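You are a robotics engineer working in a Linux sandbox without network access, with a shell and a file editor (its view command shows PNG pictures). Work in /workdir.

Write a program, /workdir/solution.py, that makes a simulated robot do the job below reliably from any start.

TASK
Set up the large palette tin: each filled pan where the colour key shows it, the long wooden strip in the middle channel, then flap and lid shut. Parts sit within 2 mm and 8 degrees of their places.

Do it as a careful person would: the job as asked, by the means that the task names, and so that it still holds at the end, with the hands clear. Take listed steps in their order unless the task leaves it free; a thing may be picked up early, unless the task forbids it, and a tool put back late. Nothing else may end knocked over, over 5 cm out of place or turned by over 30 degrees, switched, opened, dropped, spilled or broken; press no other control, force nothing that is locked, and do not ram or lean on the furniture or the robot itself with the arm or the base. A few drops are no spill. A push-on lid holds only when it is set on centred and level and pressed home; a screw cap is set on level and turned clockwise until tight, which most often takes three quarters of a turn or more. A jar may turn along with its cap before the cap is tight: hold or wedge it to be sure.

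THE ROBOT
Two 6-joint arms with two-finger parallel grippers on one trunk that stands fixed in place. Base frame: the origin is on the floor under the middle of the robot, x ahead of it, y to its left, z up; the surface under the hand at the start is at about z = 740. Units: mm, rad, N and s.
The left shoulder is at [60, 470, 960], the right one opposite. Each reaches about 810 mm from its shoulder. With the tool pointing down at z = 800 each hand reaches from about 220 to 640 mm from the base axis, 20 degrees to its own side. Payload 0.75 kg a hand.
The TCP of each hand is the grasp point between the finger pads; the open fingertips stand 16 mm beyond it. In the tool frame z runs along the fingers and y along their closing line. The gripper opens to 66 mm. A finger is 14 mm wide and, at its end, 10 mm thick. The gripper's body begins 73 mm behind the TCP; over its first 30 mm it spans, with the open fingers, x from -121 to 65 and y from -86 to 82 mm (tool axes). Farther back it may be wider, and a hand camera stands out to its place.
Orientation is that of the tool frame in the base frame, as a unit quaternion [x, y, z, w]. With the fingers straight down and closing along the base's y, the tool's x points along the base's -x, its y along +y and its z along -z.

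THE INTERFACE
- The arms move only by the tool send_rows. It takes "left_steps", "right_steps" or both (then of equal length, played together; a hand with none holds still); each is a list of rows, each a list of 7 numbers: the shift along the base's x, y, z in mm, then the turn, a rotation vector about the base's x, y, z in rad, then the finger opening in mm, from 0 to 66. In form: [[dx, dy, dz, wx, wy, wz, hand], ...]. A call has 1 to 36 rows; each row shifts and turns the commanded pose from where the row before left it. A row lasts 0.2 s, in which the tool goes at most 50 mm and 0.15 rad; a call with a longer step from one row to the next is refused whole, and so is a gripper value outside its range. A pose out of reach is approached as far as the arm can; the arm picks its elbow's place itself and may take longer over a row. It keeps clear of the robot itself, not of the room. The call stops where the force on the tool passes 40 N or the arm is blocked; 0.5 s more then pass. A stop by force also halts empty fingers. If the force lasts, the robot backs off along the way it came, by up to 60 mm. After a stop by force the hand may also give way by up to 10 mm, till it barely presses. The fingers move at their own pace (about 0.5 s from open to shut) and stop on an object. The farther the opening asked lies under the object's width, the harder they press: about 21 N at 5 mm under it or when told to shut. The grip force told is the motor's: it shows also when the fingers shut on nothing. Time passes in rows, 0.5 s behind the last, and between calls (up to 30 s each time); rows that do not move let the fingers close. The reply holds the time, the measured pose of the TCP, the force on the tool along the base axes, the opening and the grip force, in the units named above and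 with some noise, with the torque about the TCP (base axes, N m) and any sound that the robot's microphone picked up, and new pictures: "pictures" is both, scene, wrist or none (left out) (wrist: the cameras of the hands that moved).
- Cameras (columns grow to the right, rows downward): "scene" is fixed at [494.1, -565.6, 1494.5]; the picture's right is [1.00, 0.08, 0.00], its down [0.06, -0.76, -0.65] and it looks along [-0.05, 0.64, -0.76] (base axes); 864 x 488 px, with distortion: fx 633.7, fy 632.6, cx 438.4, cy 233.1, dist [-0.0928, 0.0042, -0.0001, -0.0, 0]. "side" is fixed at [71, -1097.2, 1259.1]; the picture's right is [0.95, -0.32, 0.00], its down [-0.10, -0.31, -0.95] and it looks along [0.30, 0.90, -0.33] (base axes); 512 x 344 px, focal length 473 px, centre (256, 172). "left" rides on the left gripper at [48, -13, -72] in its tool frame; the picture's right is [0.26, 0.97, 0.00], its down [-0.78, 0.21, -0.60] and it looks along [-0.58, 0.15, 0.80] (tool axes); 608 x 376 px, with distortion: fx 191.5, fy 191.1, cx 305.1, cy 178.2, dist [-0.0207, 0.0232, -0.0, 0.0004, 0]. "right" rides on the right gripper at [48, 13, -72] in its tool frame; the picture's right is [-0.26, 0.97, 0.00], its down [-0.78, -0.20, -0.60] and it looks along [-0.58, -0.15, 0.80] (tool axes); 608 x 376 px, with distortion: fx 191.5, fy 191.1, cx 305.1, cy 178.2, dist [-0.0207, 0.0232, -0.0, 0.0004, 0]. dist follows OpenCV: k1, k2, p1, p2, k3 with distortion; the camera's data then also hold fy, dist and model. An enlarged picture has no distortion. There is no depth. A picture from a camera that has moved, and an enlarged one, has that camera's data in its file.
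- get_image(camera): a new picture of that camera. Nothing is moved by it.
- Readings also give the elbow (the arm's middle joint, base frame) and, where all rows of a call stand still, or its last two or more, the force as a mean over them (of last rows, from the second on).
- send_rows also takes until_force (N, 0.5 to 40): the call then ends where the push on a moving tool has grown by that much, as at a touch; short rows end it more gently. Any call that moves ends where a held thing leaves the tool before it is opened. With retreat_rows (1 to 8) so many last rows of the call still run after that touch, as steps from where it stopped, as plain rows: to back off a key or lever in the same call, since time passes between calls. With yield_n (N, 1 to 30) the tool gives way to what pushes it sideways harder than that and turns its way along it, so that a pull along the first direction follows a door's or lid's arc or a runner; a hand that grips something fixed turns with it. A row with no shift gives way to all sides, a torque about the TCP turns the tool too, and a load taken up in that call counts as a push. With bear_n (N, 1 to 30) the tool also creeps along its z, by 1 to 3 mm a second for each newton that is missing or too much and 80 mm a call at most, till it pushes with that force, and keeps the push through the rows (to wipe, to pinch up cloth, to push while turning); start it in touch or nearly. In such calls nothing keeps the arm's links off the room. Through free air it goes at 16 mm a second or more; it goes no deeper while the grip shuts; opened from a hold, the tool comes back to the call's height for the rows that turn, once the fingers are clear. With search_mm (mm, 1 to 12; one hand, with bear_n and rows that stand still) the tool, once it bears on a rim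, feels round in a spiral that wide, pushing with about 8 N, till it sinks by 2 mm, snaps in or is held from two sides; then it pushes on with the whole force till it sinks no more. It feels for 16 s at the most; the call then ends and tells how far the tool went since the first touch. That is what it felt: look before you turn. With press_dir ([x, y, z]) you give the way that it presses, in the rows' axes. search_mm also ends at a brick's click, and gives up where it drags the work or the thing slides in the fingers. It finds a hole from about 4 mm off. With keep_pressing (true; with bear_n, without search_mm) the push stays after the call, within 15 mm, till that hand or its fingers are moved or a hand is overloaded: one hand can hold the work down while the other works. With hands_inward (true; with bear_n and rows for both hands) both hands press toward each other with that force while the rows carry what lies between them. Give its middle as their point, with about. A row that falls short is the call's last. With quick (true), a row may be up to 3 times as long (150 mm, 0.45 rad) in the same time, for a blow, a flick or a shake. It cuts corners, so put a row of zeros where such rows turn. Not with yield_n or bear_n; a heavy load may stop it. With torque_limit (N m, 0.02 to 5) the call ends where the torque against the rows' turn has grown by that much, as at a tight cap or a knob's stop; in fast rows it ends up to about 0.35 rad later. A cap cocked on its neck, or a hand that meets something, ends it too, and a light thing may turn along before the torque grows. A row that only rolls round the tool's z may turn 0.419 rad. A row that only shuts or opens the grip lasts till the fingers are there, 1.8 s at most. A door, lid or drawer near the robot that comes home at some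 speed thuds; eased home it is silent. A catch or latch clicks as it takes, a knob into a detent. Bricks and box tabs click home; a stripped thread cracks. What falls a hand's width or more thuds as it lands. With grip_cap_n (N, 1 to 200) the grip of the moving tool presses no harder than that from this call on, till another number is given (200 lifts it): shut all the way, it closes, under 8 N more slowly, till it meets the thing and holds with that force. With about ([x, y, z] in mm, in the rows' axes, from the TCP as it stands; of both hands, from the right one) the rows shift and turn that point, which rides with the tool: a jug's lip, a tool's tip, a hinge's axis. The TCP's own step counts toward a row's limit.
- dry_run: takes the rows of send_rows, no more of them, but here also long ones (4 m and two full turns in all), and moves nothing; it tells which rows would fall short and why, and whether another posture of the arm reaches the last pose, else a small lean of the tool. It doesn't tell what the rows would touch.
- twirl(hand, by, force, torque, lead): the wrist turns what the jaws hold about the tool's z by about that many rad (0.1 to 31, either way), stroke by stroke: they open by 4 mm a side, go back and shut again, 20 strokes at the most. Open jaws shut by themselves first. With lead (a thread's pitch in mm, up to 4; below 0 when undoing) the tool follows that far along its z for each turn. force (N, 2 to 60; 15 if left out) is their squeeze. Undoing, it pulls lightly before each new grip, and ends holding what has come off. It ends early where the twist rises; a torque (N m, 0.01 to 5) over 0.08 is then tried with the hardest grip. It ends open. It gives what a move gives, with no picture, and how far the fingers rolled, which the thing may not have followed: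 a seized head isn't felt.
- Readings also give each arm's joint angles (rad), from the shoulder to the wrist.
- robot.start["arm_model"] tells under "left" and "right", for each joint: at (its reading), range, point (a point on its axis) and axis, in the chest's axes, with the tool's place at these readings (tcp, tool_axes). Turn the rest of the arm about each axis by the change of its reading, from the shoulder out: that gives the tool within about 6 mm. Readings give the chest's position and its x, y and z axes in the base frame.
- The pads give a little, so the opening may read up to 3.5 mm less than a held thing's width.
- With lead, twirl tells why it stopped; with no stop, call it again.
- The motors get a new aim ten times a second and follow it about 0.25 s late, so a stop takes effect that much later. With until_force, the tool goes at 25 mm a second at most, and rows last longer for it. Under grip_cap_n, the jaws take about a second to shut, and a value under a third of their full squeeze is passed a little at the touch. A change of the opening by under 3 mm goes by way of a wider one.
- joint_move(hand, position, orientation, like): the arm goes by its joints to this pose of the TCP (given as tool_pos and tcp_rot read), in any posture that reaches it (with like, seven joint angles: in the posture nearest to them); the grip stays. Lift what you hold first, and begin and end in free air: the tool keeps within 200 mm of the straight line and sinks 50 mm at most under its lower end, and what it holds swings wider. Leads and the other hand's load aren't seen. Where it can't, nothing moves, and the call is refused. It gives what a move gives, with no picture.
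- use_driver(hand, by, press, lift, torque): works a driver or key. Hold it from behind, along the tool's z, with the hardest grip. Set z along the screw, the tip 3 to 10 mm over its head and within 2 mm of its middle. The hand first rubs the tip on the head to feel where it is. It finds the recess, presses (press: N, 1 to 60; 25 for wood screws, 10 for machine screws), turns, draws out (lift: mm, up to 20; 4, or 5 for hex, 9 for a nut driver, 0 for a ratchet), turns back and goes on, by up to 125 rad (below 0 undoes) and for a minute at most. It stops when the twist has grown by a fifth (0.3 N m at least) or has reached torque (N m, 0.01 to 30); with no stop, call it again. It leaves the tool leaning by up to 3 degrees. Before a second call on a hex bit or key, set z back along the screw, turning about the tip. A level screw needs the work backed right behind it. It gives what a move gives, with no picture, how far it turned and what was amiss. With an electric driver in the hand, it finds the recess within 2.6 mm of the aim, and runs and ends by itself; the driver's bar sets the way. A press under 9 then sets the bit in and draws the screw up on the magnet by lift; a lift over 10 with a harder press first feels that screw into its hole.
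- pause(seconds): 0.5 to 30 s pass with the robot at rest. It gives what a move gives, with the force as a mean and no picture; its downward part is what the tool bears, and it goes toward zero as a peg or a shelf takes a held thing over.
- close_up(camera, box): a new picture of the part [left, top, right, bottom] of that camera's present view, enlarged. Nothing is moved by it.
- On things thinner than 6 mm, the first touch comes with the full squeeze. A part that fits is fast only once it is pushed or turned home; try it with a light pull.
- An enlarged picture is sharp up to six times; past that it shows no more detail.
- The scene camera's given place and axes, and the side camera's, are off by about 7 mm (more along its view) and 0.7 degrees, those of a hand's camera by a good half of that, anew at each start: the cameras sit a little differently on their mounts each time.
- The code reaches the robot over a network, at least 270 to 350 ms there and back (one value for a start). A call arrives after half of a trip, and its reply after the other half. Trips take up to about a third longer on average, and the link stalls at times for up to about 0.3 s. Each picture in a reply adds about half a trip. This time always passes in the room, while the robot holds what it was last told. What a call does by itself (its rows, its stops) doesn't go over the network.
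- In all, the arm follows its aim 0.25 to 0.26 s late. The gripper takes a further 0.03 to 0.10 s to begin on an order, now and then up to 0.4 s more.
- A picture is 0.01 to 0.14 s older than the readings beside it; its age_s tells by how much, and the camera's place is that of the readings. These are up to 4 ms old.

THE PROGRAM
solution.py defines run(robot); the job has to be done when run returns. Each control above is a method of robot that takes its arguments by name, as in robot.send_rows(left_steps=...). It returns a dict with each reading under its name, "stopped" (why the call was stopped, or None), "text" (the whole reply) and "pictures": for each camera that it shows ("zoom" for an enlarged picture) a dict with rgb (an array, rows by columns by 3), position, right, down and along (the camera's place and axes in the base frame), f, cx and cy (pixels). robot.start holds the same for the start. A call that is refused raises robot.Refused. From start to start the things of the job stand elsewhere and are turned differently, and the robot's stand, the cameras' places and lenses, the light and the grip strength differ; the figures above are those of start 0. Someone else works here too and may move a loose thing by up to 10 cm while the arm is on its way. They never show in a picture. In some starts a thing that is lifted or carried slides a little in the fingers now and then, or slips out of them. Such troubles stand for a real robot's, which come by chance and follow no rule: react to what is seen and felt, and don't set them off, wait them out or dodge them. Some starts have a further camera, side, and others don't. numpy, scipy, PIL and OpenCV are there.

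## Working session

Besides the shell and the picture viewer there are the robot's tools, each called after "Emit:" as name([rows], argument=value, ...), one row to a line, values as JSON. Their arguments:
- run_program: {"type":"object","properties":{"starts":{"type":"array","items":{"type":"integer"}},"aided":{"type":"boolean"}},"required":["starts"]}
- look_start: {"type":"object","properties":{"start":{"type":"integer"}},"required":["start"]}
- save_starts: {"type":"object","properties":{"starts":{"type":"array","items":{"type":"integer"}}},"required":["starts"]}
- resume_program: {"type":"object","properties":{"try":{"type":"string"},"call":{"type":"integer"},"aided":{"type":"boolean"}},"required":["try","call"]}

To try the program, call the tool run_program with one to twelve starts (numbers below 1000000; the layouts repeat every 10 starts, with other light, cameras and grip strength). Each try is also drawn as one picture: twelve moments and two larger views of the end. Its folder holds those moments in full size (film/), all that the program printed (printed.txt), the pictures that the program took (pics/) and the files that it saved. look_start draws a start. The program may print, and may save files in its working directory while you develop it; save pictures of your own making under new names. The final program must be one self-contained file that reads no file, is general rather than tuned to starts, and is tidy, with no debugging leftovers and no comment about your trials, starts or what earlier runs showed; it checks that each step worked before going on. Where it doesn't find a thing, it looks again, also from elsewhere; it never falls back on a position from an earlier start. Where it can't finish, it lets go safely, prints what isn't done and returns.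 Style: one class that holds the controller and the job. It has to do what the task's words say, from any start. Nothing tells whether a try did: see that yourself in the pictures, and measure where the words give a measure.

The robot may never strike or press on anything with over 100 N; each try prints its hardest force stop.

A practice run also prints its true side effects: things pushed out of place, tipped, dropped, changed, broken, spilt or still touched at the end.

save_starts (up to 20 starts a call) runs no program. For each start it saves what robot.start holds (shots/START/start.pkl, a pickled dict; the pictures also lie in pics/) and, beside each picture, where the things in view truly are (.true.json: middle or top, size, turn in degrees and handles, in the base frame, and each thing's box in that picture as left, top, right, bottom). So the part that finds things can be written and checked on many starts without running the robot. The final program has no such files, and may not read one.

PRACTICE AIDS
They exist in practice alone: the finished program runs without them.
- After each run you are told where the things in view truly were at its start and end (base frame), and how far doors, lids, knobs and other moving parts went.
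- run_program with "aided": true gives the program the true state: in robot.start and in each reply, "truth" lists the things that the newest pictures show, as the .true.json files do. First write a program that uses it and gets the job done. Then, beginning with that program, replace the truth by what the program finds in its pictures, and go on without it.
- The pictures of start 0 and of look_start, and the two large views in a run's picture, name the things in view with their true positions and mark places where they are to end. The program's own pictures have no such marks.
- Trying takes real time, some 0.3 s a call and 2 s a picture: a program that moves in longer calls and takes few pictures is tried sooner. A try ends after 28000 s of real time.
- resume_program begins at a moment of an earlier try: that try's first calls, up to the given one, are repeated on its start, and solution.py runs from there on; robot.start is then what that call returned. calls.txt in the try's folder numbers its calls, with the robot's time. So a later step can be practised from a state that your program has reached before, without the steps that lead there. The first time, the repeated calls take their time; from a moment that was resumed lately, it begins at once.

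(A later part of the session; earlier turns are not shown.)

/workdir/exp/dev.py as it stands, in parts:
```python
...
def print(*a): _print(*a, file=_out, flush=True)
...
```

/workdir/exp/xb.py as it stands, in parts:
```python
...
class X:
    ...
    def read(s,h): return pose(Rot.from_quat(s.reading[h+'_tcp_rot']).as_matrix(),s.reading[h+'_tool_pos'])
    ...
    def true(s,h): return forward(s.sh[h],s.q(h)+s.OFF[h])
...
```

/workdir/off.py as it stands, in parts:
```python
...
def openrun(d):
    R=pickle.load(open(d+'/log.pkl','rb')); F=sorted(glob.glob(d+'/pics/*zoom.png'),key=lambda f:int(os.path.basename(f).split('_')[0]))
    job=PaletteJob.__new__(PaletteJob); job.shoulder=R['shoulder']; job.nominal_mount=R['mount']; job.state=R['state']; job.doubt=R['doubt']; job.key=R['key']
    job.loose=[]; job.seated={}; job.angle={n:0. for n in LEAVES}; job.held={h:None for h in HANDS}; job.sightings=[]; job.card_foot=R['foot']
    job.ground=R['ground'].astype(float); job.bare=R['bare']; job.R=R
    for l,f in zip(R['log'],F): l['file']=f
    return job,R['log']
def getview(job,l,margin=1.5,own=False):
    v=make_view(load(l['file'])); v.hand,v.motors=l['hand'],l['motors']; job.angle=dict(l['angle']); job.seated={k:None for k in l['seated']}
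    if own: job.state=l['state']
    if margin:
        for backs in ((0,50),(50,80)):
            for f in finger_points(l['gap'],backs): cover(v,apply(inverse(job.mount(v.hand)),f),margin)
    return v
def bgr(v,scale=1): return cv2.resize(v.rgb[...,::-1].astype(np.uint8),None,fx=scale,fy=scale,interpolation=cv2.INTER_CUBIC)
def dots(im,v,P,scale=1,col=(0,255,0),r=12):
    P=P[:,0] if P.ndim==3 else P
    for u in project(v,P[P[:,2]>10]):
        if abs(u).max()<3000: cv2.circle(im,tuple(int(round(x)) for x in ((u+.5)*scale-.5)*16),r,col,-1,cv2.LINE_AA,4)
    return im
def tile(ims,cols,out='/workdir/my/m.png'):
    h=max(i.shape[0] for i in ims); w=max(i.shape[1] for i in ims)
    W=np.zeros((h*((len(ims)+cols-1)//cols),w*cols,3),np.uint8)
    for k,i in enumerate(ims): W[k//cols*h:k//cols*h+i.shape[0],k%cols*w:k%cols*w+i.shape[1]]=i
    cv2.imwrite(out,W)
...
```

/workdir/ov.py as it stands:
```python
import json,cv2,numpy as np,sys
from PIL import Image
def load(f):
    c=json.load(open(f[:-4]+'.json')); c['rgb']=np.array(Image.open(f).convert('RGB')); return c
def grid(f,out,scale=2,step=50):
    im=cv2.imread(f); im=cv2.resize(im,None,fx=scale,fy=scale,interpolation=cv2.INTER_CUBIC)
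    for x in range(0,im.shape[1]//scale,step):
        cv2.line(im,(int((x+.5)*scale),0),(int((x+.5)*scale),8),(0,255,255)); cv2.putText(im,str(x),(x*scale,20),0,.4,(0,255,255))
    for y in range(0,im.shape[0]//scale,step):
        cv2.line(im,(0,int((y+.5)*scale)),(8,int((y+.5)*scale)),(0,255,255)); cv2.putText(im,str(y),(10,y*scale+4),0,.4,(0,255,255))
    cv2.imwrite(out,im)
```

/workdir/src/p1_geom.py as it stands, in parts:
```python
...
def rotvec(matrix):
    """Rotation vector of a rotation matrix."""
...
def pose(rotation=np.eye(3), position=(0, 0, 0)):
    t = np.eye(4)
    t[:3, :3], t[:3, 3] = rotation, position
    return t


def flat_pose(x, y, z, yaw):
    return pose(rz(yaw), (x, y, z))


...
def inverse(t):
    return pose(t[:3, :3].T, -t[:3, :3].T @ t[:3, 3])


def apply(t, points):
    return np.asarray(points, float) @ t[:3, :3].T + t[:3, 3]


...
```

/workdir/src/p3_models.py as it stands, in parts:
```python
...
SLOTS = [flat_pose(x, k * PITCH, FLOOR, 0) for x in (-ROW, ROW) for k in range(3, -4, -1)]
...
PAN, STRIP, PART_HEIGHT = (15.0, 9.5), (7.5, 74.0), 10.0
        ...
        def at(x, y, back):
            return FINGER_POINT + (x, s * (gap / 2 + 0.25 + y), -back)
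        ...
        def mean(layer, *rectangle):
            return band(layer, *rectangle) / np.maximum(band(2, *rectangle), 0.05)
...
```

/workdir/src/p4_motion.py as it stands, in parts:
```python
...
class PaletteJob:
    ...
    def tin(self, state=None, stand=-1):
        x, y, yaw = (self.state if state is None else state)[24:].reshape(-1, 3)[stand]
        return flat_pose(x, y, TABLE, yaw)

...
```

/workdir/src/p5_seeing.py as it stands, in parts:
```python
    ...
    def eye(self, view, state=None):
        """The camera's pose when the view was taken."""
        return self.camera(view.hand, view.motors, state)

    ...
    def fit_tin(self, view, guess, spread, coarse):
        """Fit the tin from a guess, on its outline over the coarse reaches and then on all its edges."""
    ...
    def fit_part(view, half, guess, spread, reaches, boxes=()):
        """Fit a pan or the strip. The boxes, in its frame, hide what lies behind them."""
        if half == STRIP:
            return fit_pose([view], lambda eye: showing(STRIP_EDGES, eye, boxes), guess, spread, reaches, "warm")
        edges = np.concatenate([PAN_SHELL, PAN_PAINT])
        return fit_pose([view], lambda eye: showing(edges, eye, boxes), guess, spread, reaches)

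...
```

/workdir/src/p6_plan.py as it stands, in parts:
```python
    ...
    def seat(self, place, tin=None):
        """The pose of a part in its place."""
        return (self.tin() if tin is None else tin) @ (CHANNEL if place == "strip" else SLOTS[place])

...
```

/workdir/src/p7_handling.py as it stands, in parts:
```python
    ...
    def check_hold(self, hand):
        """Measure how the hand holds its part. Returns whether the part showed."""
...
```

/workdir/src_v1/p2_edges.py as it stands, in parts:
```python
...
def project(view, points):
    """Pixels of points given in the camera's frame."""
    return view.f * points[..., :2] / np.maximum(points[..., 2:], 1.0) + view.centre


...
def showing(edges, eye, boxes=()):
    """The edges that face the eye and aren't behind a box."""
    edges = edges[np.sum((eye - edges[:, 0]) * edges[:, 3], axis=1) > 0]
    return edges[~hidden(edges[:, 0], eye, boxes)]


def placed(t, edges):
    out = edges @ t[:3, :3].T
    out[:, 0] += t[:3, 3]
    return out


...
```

```bash
cd /workdir && sed -n 48,62p runs/021*/calls.txt; ls runs/021*/pics | head -40 | tr '\n' ' '; python3 - <<'E'
import cv2,glob,numpy as np
d=glob.glob('/workdir/runs/021*')[0]
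ims=[cv2.imread(f) for f in sorted(glob.glob(d+'/film/*.png'))]
print(ims[0].shape)
W=np.vstack([np.hstack([cv2.resize(ims[i],None,fx=1,fy=1) for i in r]) for r in ((2,3),(7,9))])
cv2.imwrite('/workdir/my/m.png',W)
E
```

```text
48 108.1 s close_up
49 113.4 s send_rows
50 116.7 s send_rows
51 117.0 s close_up
52 119.8 s send_rows
53 122.3 s send_rows
54 124.8 s send_rows
55 126.7 s send_rows
56 128.2 s send_rows
57 130.8 s send_rows
58 134.1 s send_rows
59 135.6 s send_rows
60 136.7 s joint_move
61 140.2 s send_rows
62 140.6 s close_up
000_left.json 000_left.png 000_right.json 000_right.png 000_scene.json 000_scene.png 000_side.json 000_side.png 005_zoom.json 005_zoom.png 006_zoom.json 006_zoom.png 009_zoom.json 009_zoom.png 011_zoom.json 011_zoom.png 015_zoom.json 015_zoom.png 017_zoom.json 017_zoom.png 020_zoom.json 020_zoom.png 024_zoom.json 024_zoom.png 025_zoom.json 025_zoom.png 028_zoom.json 028_zoom.png 030_zoom.json 030_zoom.png 033_zoom.json 033_zoom.png 035_zoom.json 035_zoom.png 038_zoom.json 038_zoom.png 040_zoom.json 040_zoom.png 043_zoom.json 043_zoom.png (400, 640, 3)
```

View /workdir/my/m.png

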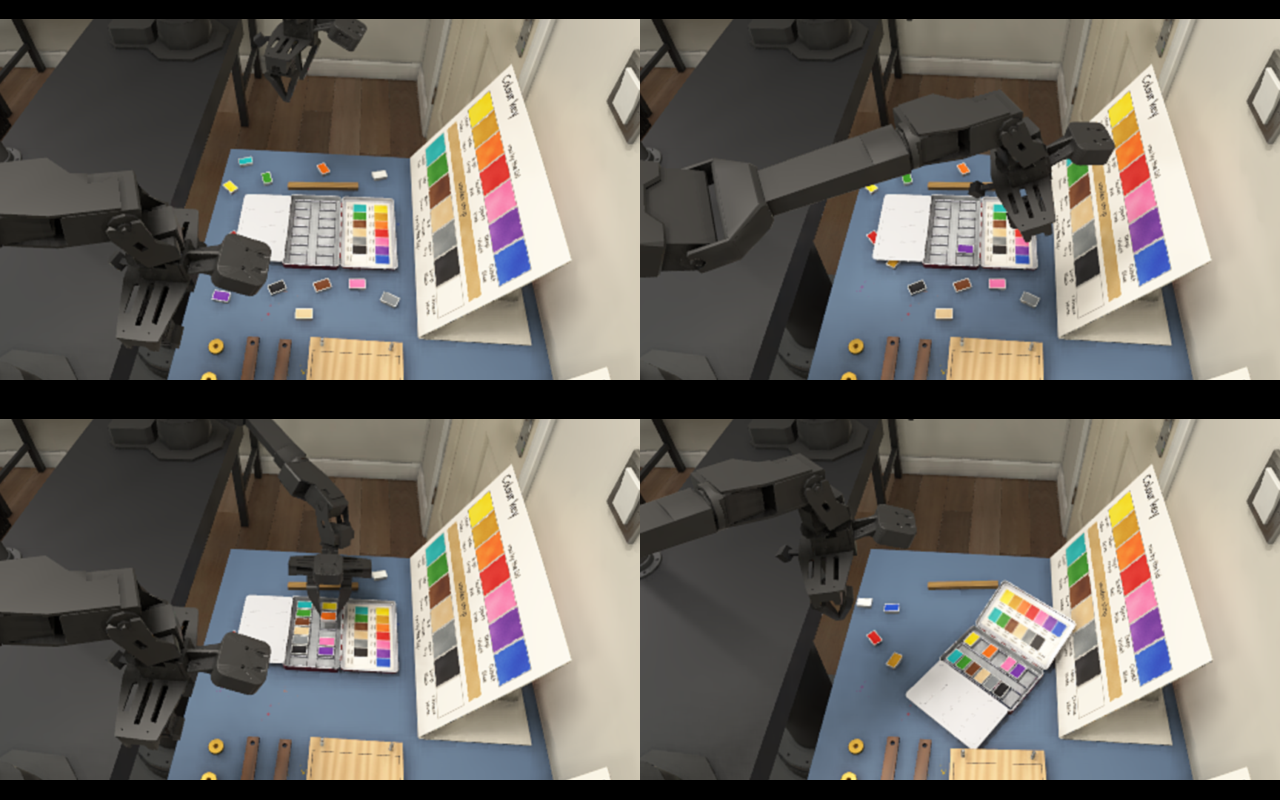

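```bash
cd /workdir && cat > t22.py <<'E'
exec(open('off.py').read())
import glob
job,L=openrun(glob.glob('runs/021*')[0])
by={l['n']:l for l in L}
ims=[]
for n in (209,218,236,282,304,335):
    l=by[n]; v=getview(job,l,own=True)
    P=project(v,apply(inverse(job.eye(v)),apply(job.seat(7 if n!=304 else 0),(0,0,8))))
    im=bgr(v); x,y=np.clip(P.astype(int),(100,75),(508,303))
    ims.append(cv2.resize(im[y-75:y+75,x-100:x+100],None,fx=2,fy=2,interpolation=cv2.INTER_CUBIC))
tile(ims,3)
E
python3 t22.py
```

```text
(no output)
```

View /workdir/my/m.png

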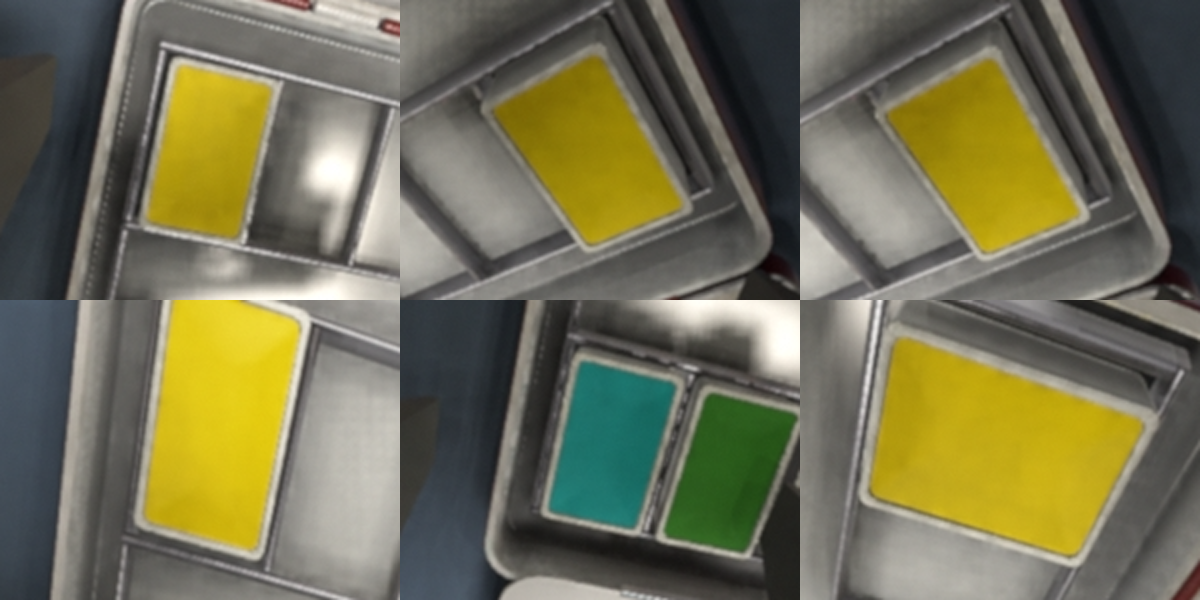

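```bash
cd /workdir && cat > t23.py <<'E'
exec(open('off.py').read())
import glob
job,L=openrun(glob.glob('runs/021*')[0])
by={l['n']:l for l in L}
def tinfit(v):
    guess=inverse(job.eye(v))@job.tin()
    f=job.fit_tin(v,guess,(4,4,2,.01,.01,.04),(6,4)); return f
ims=[]
for n,places in ((209,[7]),(218,[7]),(236,[7]),(282,[7,1]),(304,[7,0,1]),(312,[0,1,7]),(335,[7,9]),(114,[5,3]),(170,[11,12])):
    l=by[n]; v=getview(job,l,own=True)
    for p in places: job.seated[p]=None
    f=tinfit(v)
    for p in places:
        g=f.pose@SLOTS[p]
        out=[]
        for spread in ((2,2,.05,.002,.002,.1),(2,2,2,.15,.1,.1)):
            fits=[job.fit_part(v,PAN,g@pose(position=(x,y,0)),spread,(3,1.5,.8,.4)) for x,y in ((0,0),(0,1.5),(0,-1.5),(1.5,0),(-1.5,0))]
            b=max(fits,key=lambda f:f.count); d=inverse(g)@b.pose
            out.append('%s %s sh %.2f n %d'%(d[:3,3].round(1),(rotvec(d)*57.3).round(1),b.share,b.count))
            if n in(209,218,236,335) and p==7:
                im=bgr(v,3); dots(im,v,placed(b.pose,showing(np.concatenate([PAN_SHELL,PAN_PAINT]),inverse(b.pose)[:3,3])),3,(0,0,255),16)
                x,y=np.clip((project(v,apply(g,(0,0,8)))*3).astype(int),(200,200),(608*3-200,378*3-200)); ims.append(cv2.resize(im[y-200:y+200,x-200:x+200],(300,300),interpolation=cv2.INTER_AREA))
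        print(n,p,'tin %.2f %d'%(f.share,f.count),'eye',inverse(g)[:3,3].round(),' | '.join(out))
tile(ims,4)
E
python3 t23.py
```

```text
209 7 tin 0.77 165 eye [ 13.  14. 128.] [-0.4 -0.6 -0. ] [ 0.  -0.   1.4] sh 0.73 n 119 | [0.9 1.1 4.1] [6.4 3.8 0.1] sh 0.65 n 107
218 7 tin 0.81 138 eye [-50.  31.  95.] [-0.3 -0.3 -0. ] [0.  0.  0.5] sh 0.74 n 122 | [1.2 0.5 0.7] [ 2.8 -6.1  2.4] sh 0.95 n 156
236 7 tin 0.81 135 eye [-49.  31.  95.] [-0.5 -0.3 -0. ] [0.  0.  0.7] sh 0.76 n 124 | [1.2 0.7 0.9] [ 3.8 -7.4  2.9] sh 0.91 n 149
282 7 tin 0.79 172 eye [-23. -11. 116.] [-0.1 -0.6  0. ] [-0. -0.  0.] sh 0.72 n 97 | [-0.1 -0.7  0.1] [-0.6 -0.2 -0. ] sh 0.72 n 98
282 1 tin 0.79 172 eye [ 27.  10. 116.] [0.2 0.  0. ] [0.  0.  0.9] sh 1.00 n 164 | [0.1 0.7 0.3] [3.7 0.8 0.7] sh 1.00 n 164
304 7 tin 0.77 125 eye [-16.  12. 116.] [-0.3 -0.3  0. ] [-0.  -0.   0.1] sh 0.81 n 128 | [-0.5 -0.3  0.4] [0.1 1.3 0.1] sh 0.81 n 127
304 0 tin 0.77 125 eye [ 34.  12. 116.] [-0.3  0.3 -0. ] [ 0.  -0.   0.3] sh 0.98 n 160 | [-0.   0.9 -0.1] [ 3.7 -1.2  0.2] sh 0.96 n 157
304 1 tin 0.77 125 eye [ 34.  33. 116.] [-0.1  0.1  0. ] [-0.  -0.   0.4] sh 0.98 n 128 | [0.2 0.5 0.8] [1.  0.4 0.3] sh 0.99 n 130
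312 0 tin 0.99 108 eye [-27.  43.  99.] [ 0.  0. -0.] [ 0.  -0.   0.5] sh 0.87 n 143 | [-0.1  0.4  0.5] [ 1.  -1.6  1.2] sh 0.91 n 150
312 1 tin 0.99 108 eye [-27.  65.  99.] [-0.   0.2  0. ] [-0.  -0.   0.6] sh 1.00 n 141 | [-0.  -0.  -0.1] [-1.3  1.3  0.1] sh 0.98 n 139
312 7 tin 0.99 108 eye [-77.  43.  99.] [-0.5 -0.5 -0. ] [-0.  -0.  -0.6] sh 0.70 n 14 | [-0.1 -0.9 -0.4] [-2.3 -0.8 -0.3] sh 0.70 n 14
335 7 tin 0.87 220 eye [-11.  36.  83.] [-0.5 -0.3  0. ] [-0.  -0.   0.4] sh 1.00 n 164 | [-0.7 -0.   0.5] [0.4 0.2 0.4] sh 0.99 n 163
335 9 tin 0.87 220 eye [-11.  79.  83.] [-0.5  0.5  0. ] [-0.  -0.   1.1] sh 0.98 n 161 | [-0.5  1.1  0.6] [-0.3 -0.3  1.2] sh 0.92 n 151
114 5 tin 0.74 109 eye [-57.  19. 117.] [-0.5 -0.5 -0. ] [0.  0.  0.8] sh 0.96 n 158 | [-1.4 -0.5  1.3] [-2.1  1.8 -0.5] sh 0.89 n 146
114 3 tin 0.74 109 eye [-57. -24. 117.] [-0.2 -0.6  0. ] [0.  0.  0.7] sh 1.00 n 71 | [-1.  -0.8  0.6] [0.5 2.  0.8] sh 1.00 n 72
170 11 tin 0.79 177 eye [ 53. -16. 118.] [-0.3 -0.  -0. ] [-0.  -0.   0.3] sh 1.00 n 164 | [-0.2 -0.  -0.1] [-0.1 -0.4  0.3] sh 1.00 n 164
170 12 tin 0.79 177 eye [ 53.   5. 118.] [-0.8 -0.5 -0. ] [-0.  -0.  -0.3] sh 0.96 n 115 | [-0.3 -0.4  0.5] [ 0.3 -1.5 -0.3] sh 0.99 n 120
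```

View /workdir/my/m.png

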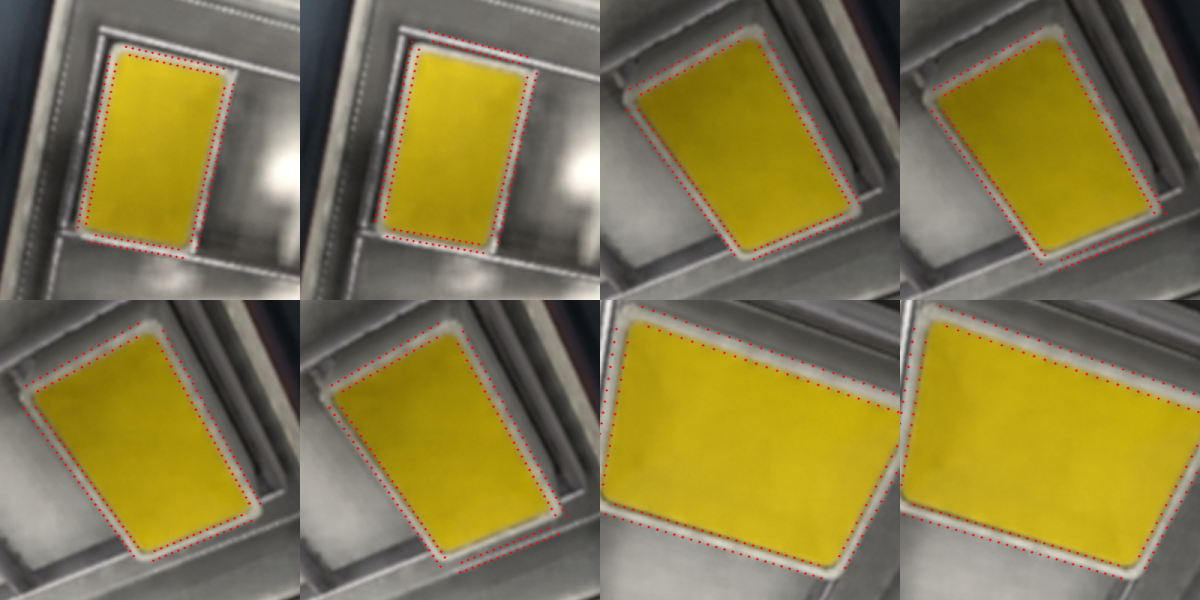

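```bash
cd /workdir && cat > t24.py <<'E'
exec(open('off.py').read())
import glob
job,L=openrun(glob.glob('runs/021*')[0])
by={l['n']:l for l in L}
ims=[]
for n in (337,345,351,359,387,442,449,138,144):
    k=min(by,key=lambda m:abs(m-n)); v=getview(job,by[k],own=True); im=bgr(v,.66); cv2.putText(im,str(k),(5,20),0,.6,(0,0,255),2); ims.append(im)
tile(ims,3)
E
python3 t24.py
```

```text
(no output)
```

View /workdir/my/m.png

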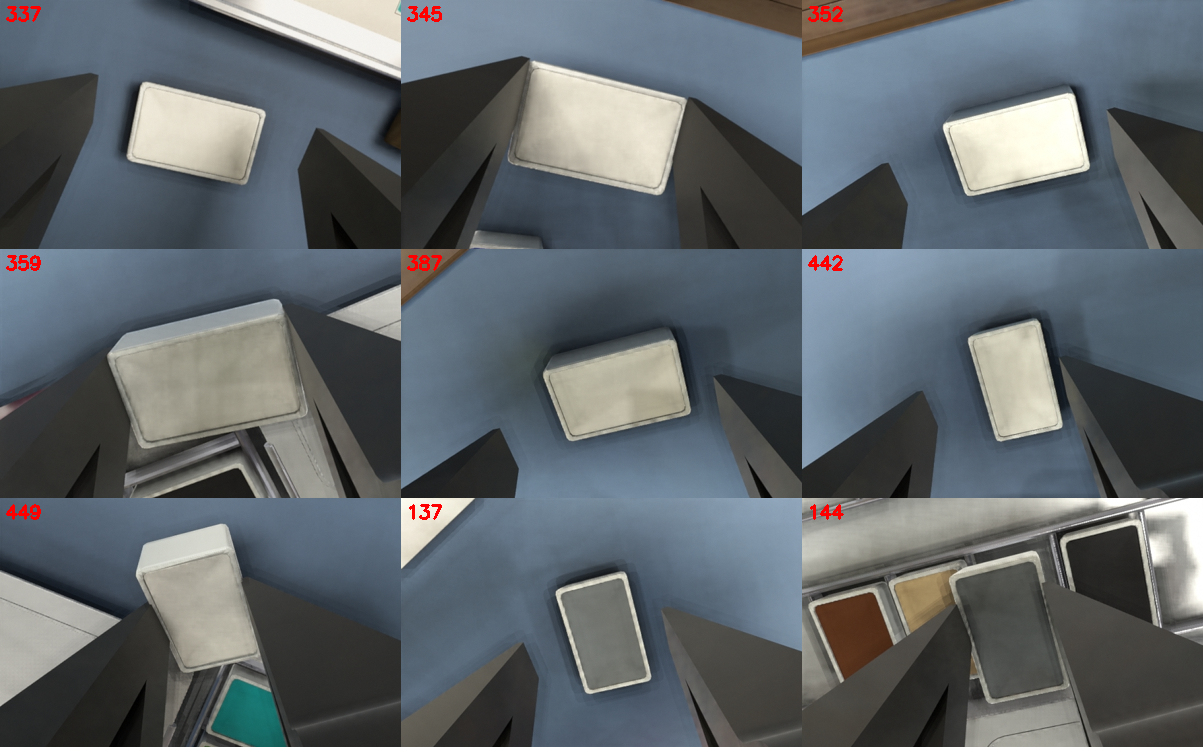

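```bash
cd /workdir && cat > t25.py <<'E'
exec(open('off.py').read())
import glob
job,L=openrun(glob.glob('runs/021*')[0])
by={l['n']:l for l in L}; ns=sorted(by)
def at_of(l):
    p=l['points']; c=p.mean(0); d=p[2]-p[0]
    return flat_pose(c[0],c[1],740,np.arctan2(d[1],d[0]))
for nh in (86,105,122,144,163,201,269,292,322,345,359,414):
    nr=ns[ns.index(nh)-1]; l=by[nr]; v=getview(job,l,own=True); at=at_of(l); cam=job.eye(v)
    res=[]
    for sz in (.1,3):
        fits=[job.fit_part(v,PAN,inverse(cam)@at@pose(position=(x,y,0)),(6,6,sz,.004,.004,.15),(4,2.5,1.2,.6,.4)) for x,y in product((0,-4,4),repeat=2)]
        f=max(fits,key=lambda f:f.count); res.append((cam@f.pose,f))
    lh=by[nh]; vh=getview(job,lh,0,own=True); th=SimpleNamespace(**lh['held']); h0=th.hold.copy()
    job.held[lh['hand']]=th; job.view_of=lambda *a,**k:vh; job.tool_=job.tool; job.motors=lambda h:lh['motors']
    ok=job.check_hold(lh['hand']); d=inverse(h0)@th.hold
    print(nr,nh,at[:2,3].round(),'free-fixed',(inverse(res[0][0])@res[1][0])[:3,3].round(1),'sh %.2f %.2f'%(res[0][1].share,res[1][1].share),'hold-pred',d[:3,3].round(1),(rotvec(d)*57.3).round(1))
E
python3 t25.py
```

```text
80 86 [ 429. -225.] free-fixed [ 0.1 -0.  -0.2] sh 0.85 0.88 hold-pred [ 1.2  0.2 -2.2] [ 0.1 -0.1 -0.4]
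99 105 [ 375. -178.] free-fixed [ 0.5 -0.3 -1.4] sh 0.81 1.00 hold-pred [ 2.1  0.3 -0.7] [ 1.2 -1.   0. ]
116 122 [ 456. -167.] free-fixed [ 0.4 -0.2 -1.2] sh 0.80 1.00 hold-pred [ 0.8  0.1 -2. ] [ 0.1 -1.2 -0. ]
137 144 [ 574. -187.] free-fixed [-0.  0.  0.] sh 0.91 0.91 hold-pred [ 0.1  0.6 -0.8] [ 1.4 -3.   0.3]
155 163 [ 517. -160.] free-fixed [ 0.3 -0.2 -0.9] sh 0.86 0.99 hold-pred [ 0.8  0.4 -4.2] [ 0.5  0.3 -0.2]
193 201 [244.  49.] free-fixed [ 0.   0.  -0.1] sh 0.89 0.89 hold-pred [ 0.7 -0.2 -1.3] [-1.2 -3.2  0.3]
262 269 [317.  80.] free-fixed [-0.1 -0.2  0.4] sh 0.77 0.75 hold-pred [ 0.9  0.2 -1.6] [ 0.5 -0.7  0.3]
284 292 [263. 125.] free-fixed [ 0.2  0.1 -0.7] sh 0.95 1.00 hold-pred [ 1.3 -0.  -1.8] [ 0.  -1.4  0.3]
314 322 [436. 116.] free-fixed [-0.   0.5 -0.6] sh 0.79 0.85 hold-pred [ 0.3  1.6 -1.4] [ 0.2 -0.1  0.3]
337 345 [556. 109.] free-fixed [-0.   0.1 -0.3] sh 0.62 0.61 hold-pred [ 0.  -0.2 -1.4] [ 0.3  2.2 -0.1]
352 359 [248.   7.] free-fixed [-0.  -0.2  0.4] sh 0.58 0.60 hold-pred [-0.2 -2.6  1. ] [-8.  -1.6 -1.8]
407 414 [261.  53.] free-fixed [-0.4 -0.6  1.5] sh 0.43 0.63 hold-pred [-0.2 -1.6 -1.7] [-6.4 -1.1 -2.5]
```

```bash
cd /workdir && rm -rf src_v2 && cp -r src src_v2 && python3 - <<'E'
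import json,glob,collections
for k in range(10):
    names=collections.Counter()
    T={}
    for f in glob.glob(f'/workdir/shots/{k}/pics/*.true.json'):
        for t in json.load(open(f))['things']: T[(t['name'],tuple(t['centre']))]=t
    for (n,c) in T: names[n]+=1
    print(k,dict(names))
print(json.load(open(glob.glob('/workdir/shots/0/pics/*scene*.true.json')[0]))['things'][:3])
E
cat t17.py t20.py sc.py
```

```text
0 {'large palette tin': 1, 'filled pan': 13, 'long wooden strip': 1, 'large tin flap': 1}
1 {'large palette tin': 1, 'filled pan': 13, 'long wooden strip': 1, 'large tin flap': 1}
2 {'large palette tin': 1, 'filled pan': 14, 'long wooden strip': 1}
3 {'large palette tin': 1, 'filled pan': 14, 'long wooden strip': 1}
4 {'large palette tin': 1, 'filled pan': 14, 'long wooden strip': 1}
5 {'large palette tin': 1, 'filled pan': 14, 'long wooden strip': 1}
6 {'large palette tin': 1, 'filled pan': 14, 'long wooden strip': 1}
7 {'large palette tin': 1, 'filled pan': 13, 'long wooden strip': 1, 'large tin flap': 1}
8 {'large palette tin': 1, 'filled pan': 13, 'long wooden strip': 1, 'large tin flap': 1}
9 {'large palette tin': 1, 'filled pan': 12, 'long wooden strip': 1, 'large tin flap': 1, 'thumb nut': 1}
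[{'name': 'large palette tin', 'centre': [434.0, -51.0, 748.0], 'size': [166.0, 104.0, 16.0], 'yaw': -89.0, 'tilt': 0, 'foot_top_z': [740.0, 756.0], 'box': [381, 238, 462, 340]}, {'name': 'filled pan', 'centre': [250.0, 48.0, 745.0], 'size': [19.0, 30.0, 10.0], 'yaw': 48.0, 'tilt': 0, 'foot_top_z': [740.0, 750.0], 'box': [301, 218, 321, 238]}, {'name': 'filled pan', 'centre': [331.0, -127.0, 745.0], 'size': [19.0, 30.0, 10.0], 'yaw': 157.0, 'tilt': 0, 'foot_top_z': [740.0, 750.0], 'box': [332, 326, 353, 340]}]
exec(open('off.py').read())
import time
def fake(k):
    job,L=openrun('runs/015_start0'); T=truth(k); job.state=np.zeros(27)
    tin=[t for t in T if t['name']=='large palette tin'][0]; job.state[24:]=*tin['centre'][:2],np.radians(tin['yaw']+90)
    job.card_foot={3:660,8:634}.get(k,626); job.loose=[]
    for t in T:
        if 'pan' in t['name'] or 'strip' in t['name']:
            job.loose.append(SimpleNamespace(pose=flat_pose(*t['centre'][:2],740,np.radians(t['yaw']+90)),half=PAN if 'pan' in t['name'] else STRIP,place='strip'))
    x,y=GROUND[...,0],GROUND[...,1]-tin['centre'][1]; job.bare=(x>215)&(x<job.card_foot)&(y<220)&(y>-215)
    return job
def show(m):
    if m is None: return 'None'
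    t=m.source@inverse(m.way.hold); return f"{m.hand[0]} c{m.cost:.1f} lean{np.degrees(np.arccos(-t[2,2]))*np.sign(-t[2,0]):.0f} w{m.way.width:.0f}"+('' if m.seating else f' ->{m.target[:2,3].round()}')
if 0:
  for k in range(10):
    job=fake(k); rng=np.random.default_rng(k); pl=list(rng.permutation(14)); t0=time.time(); out=[]
    for t in job.loose:
        if t.half==PAN: t.place=int(pl.pop())
    todo=list(job.loose); n=0
    while True:
        ms=[(m.cost,i,m) for i,t in enumerate(job.loose) if t.half==PAN for m in [job.seating_move(t,t.pose)] if m]
        if not ms: break
        c,i,m=min(ms); t=job.loose.pop(i); job.seated[t.place]=1; out.append(show(m))
    print(k,'direct',out,f'{time.time()-t0:.1f}s')
    for t in list(job.loose):
        t0=time.time()
        if t.half==STRIP: print('   strip',show(job.seating_move(t,t.pose)))
        m=job.relay_move(t); tag=''
        if m is None: job.angle['flap']=np.radians(98); m=job.relay_move(t); job.angle['flap']=0.; tag='FLAP'
        print('   ',t.pose[:2,3],t.place,tag,show(m),m and show(job.seating_move(t,m.target)),f'{time.time()-t0:.1f}s')
exec(open('t17.py').read())
for k in map(int,sys.argv[1:]):
    job=fake(k); rng=np.random.default_rng(k); pl=list(rng.permutation(14)); t00=time.time(); out=[]
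    for t in job.loose:
        if t.half==PAN: t.place=int(pl.pop())
    while job.loose:
        t0=time.time(); c=job.next_move()
        if c is None:
            job.angle['flap']=UPRIGHT; any_=False
            for t in list(job.loose):
                m=job.relay_move(t) if separation([part_box(t.pose,t.half)],[(job.tin(),np.array([-145,-79,0]),np.array([-49,79,17]))])<6 else None
                if m: t.pose=m.target; any_=True; out.append('FLAP '+show(m))
            job.angle['flap']=0.
            if not any_: out.append('STUCK '+str([t.pose[:2,3].tolist() for t in job.loose])); break
            continue
        t,m=c; out.append(('S ' if t.half==STRIP else '')+show(m))
        if m.seating: job.loose=[o for o in job.loose if o is not t]; job.seated[t.place]=t
        else: t.pose=m.target
        if len(out)>35: break
    print(k,f'{time.time()-t00:.0f}s',' | '.join(out).replace('lean',''),flush=True)
# montage of the scene-camera zooms of a run: python3 sc.py RUN first last [scale cols]
import glob,json,cv2,sys,numpy as np
d=glob.glob('/workdir/runs/'+sys.argv[1]+'*')[0]; a,b=int(sys.argv[2]),int(sys.argv[3]); sc=float(sys.argv[4]) if len(sys.argv)>4 else .4; c=int(sys.argv[5]) if len(sys.argv)>5 else 3
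F=sorted(glob.glob(d+'/pics/*zoom.png'),key=lambda f:int(f.split('/')[-1].split('_')[0]))
S=[f for f in F if json.load(open(f[:-3]+'json'))['position'][2]>1400]; print(len(S))
ims=[cv2.resize(cv2.imread(f),None,fx=sc,fy=sc,interpolation=cv2.INTER_AREA) for f in S[a:b]]
h,w=ims[0].shape[:2]; W=np.zeros((h*((len(ims)+c-1)//c),w*c,3),np.uint8)
for k,i in enumerate(ims): W[k//c*h:k//c*h+h,k%c*w:k%c*w+w]=i
cv2.imwrite('/workdir/my/m.png',W)
```

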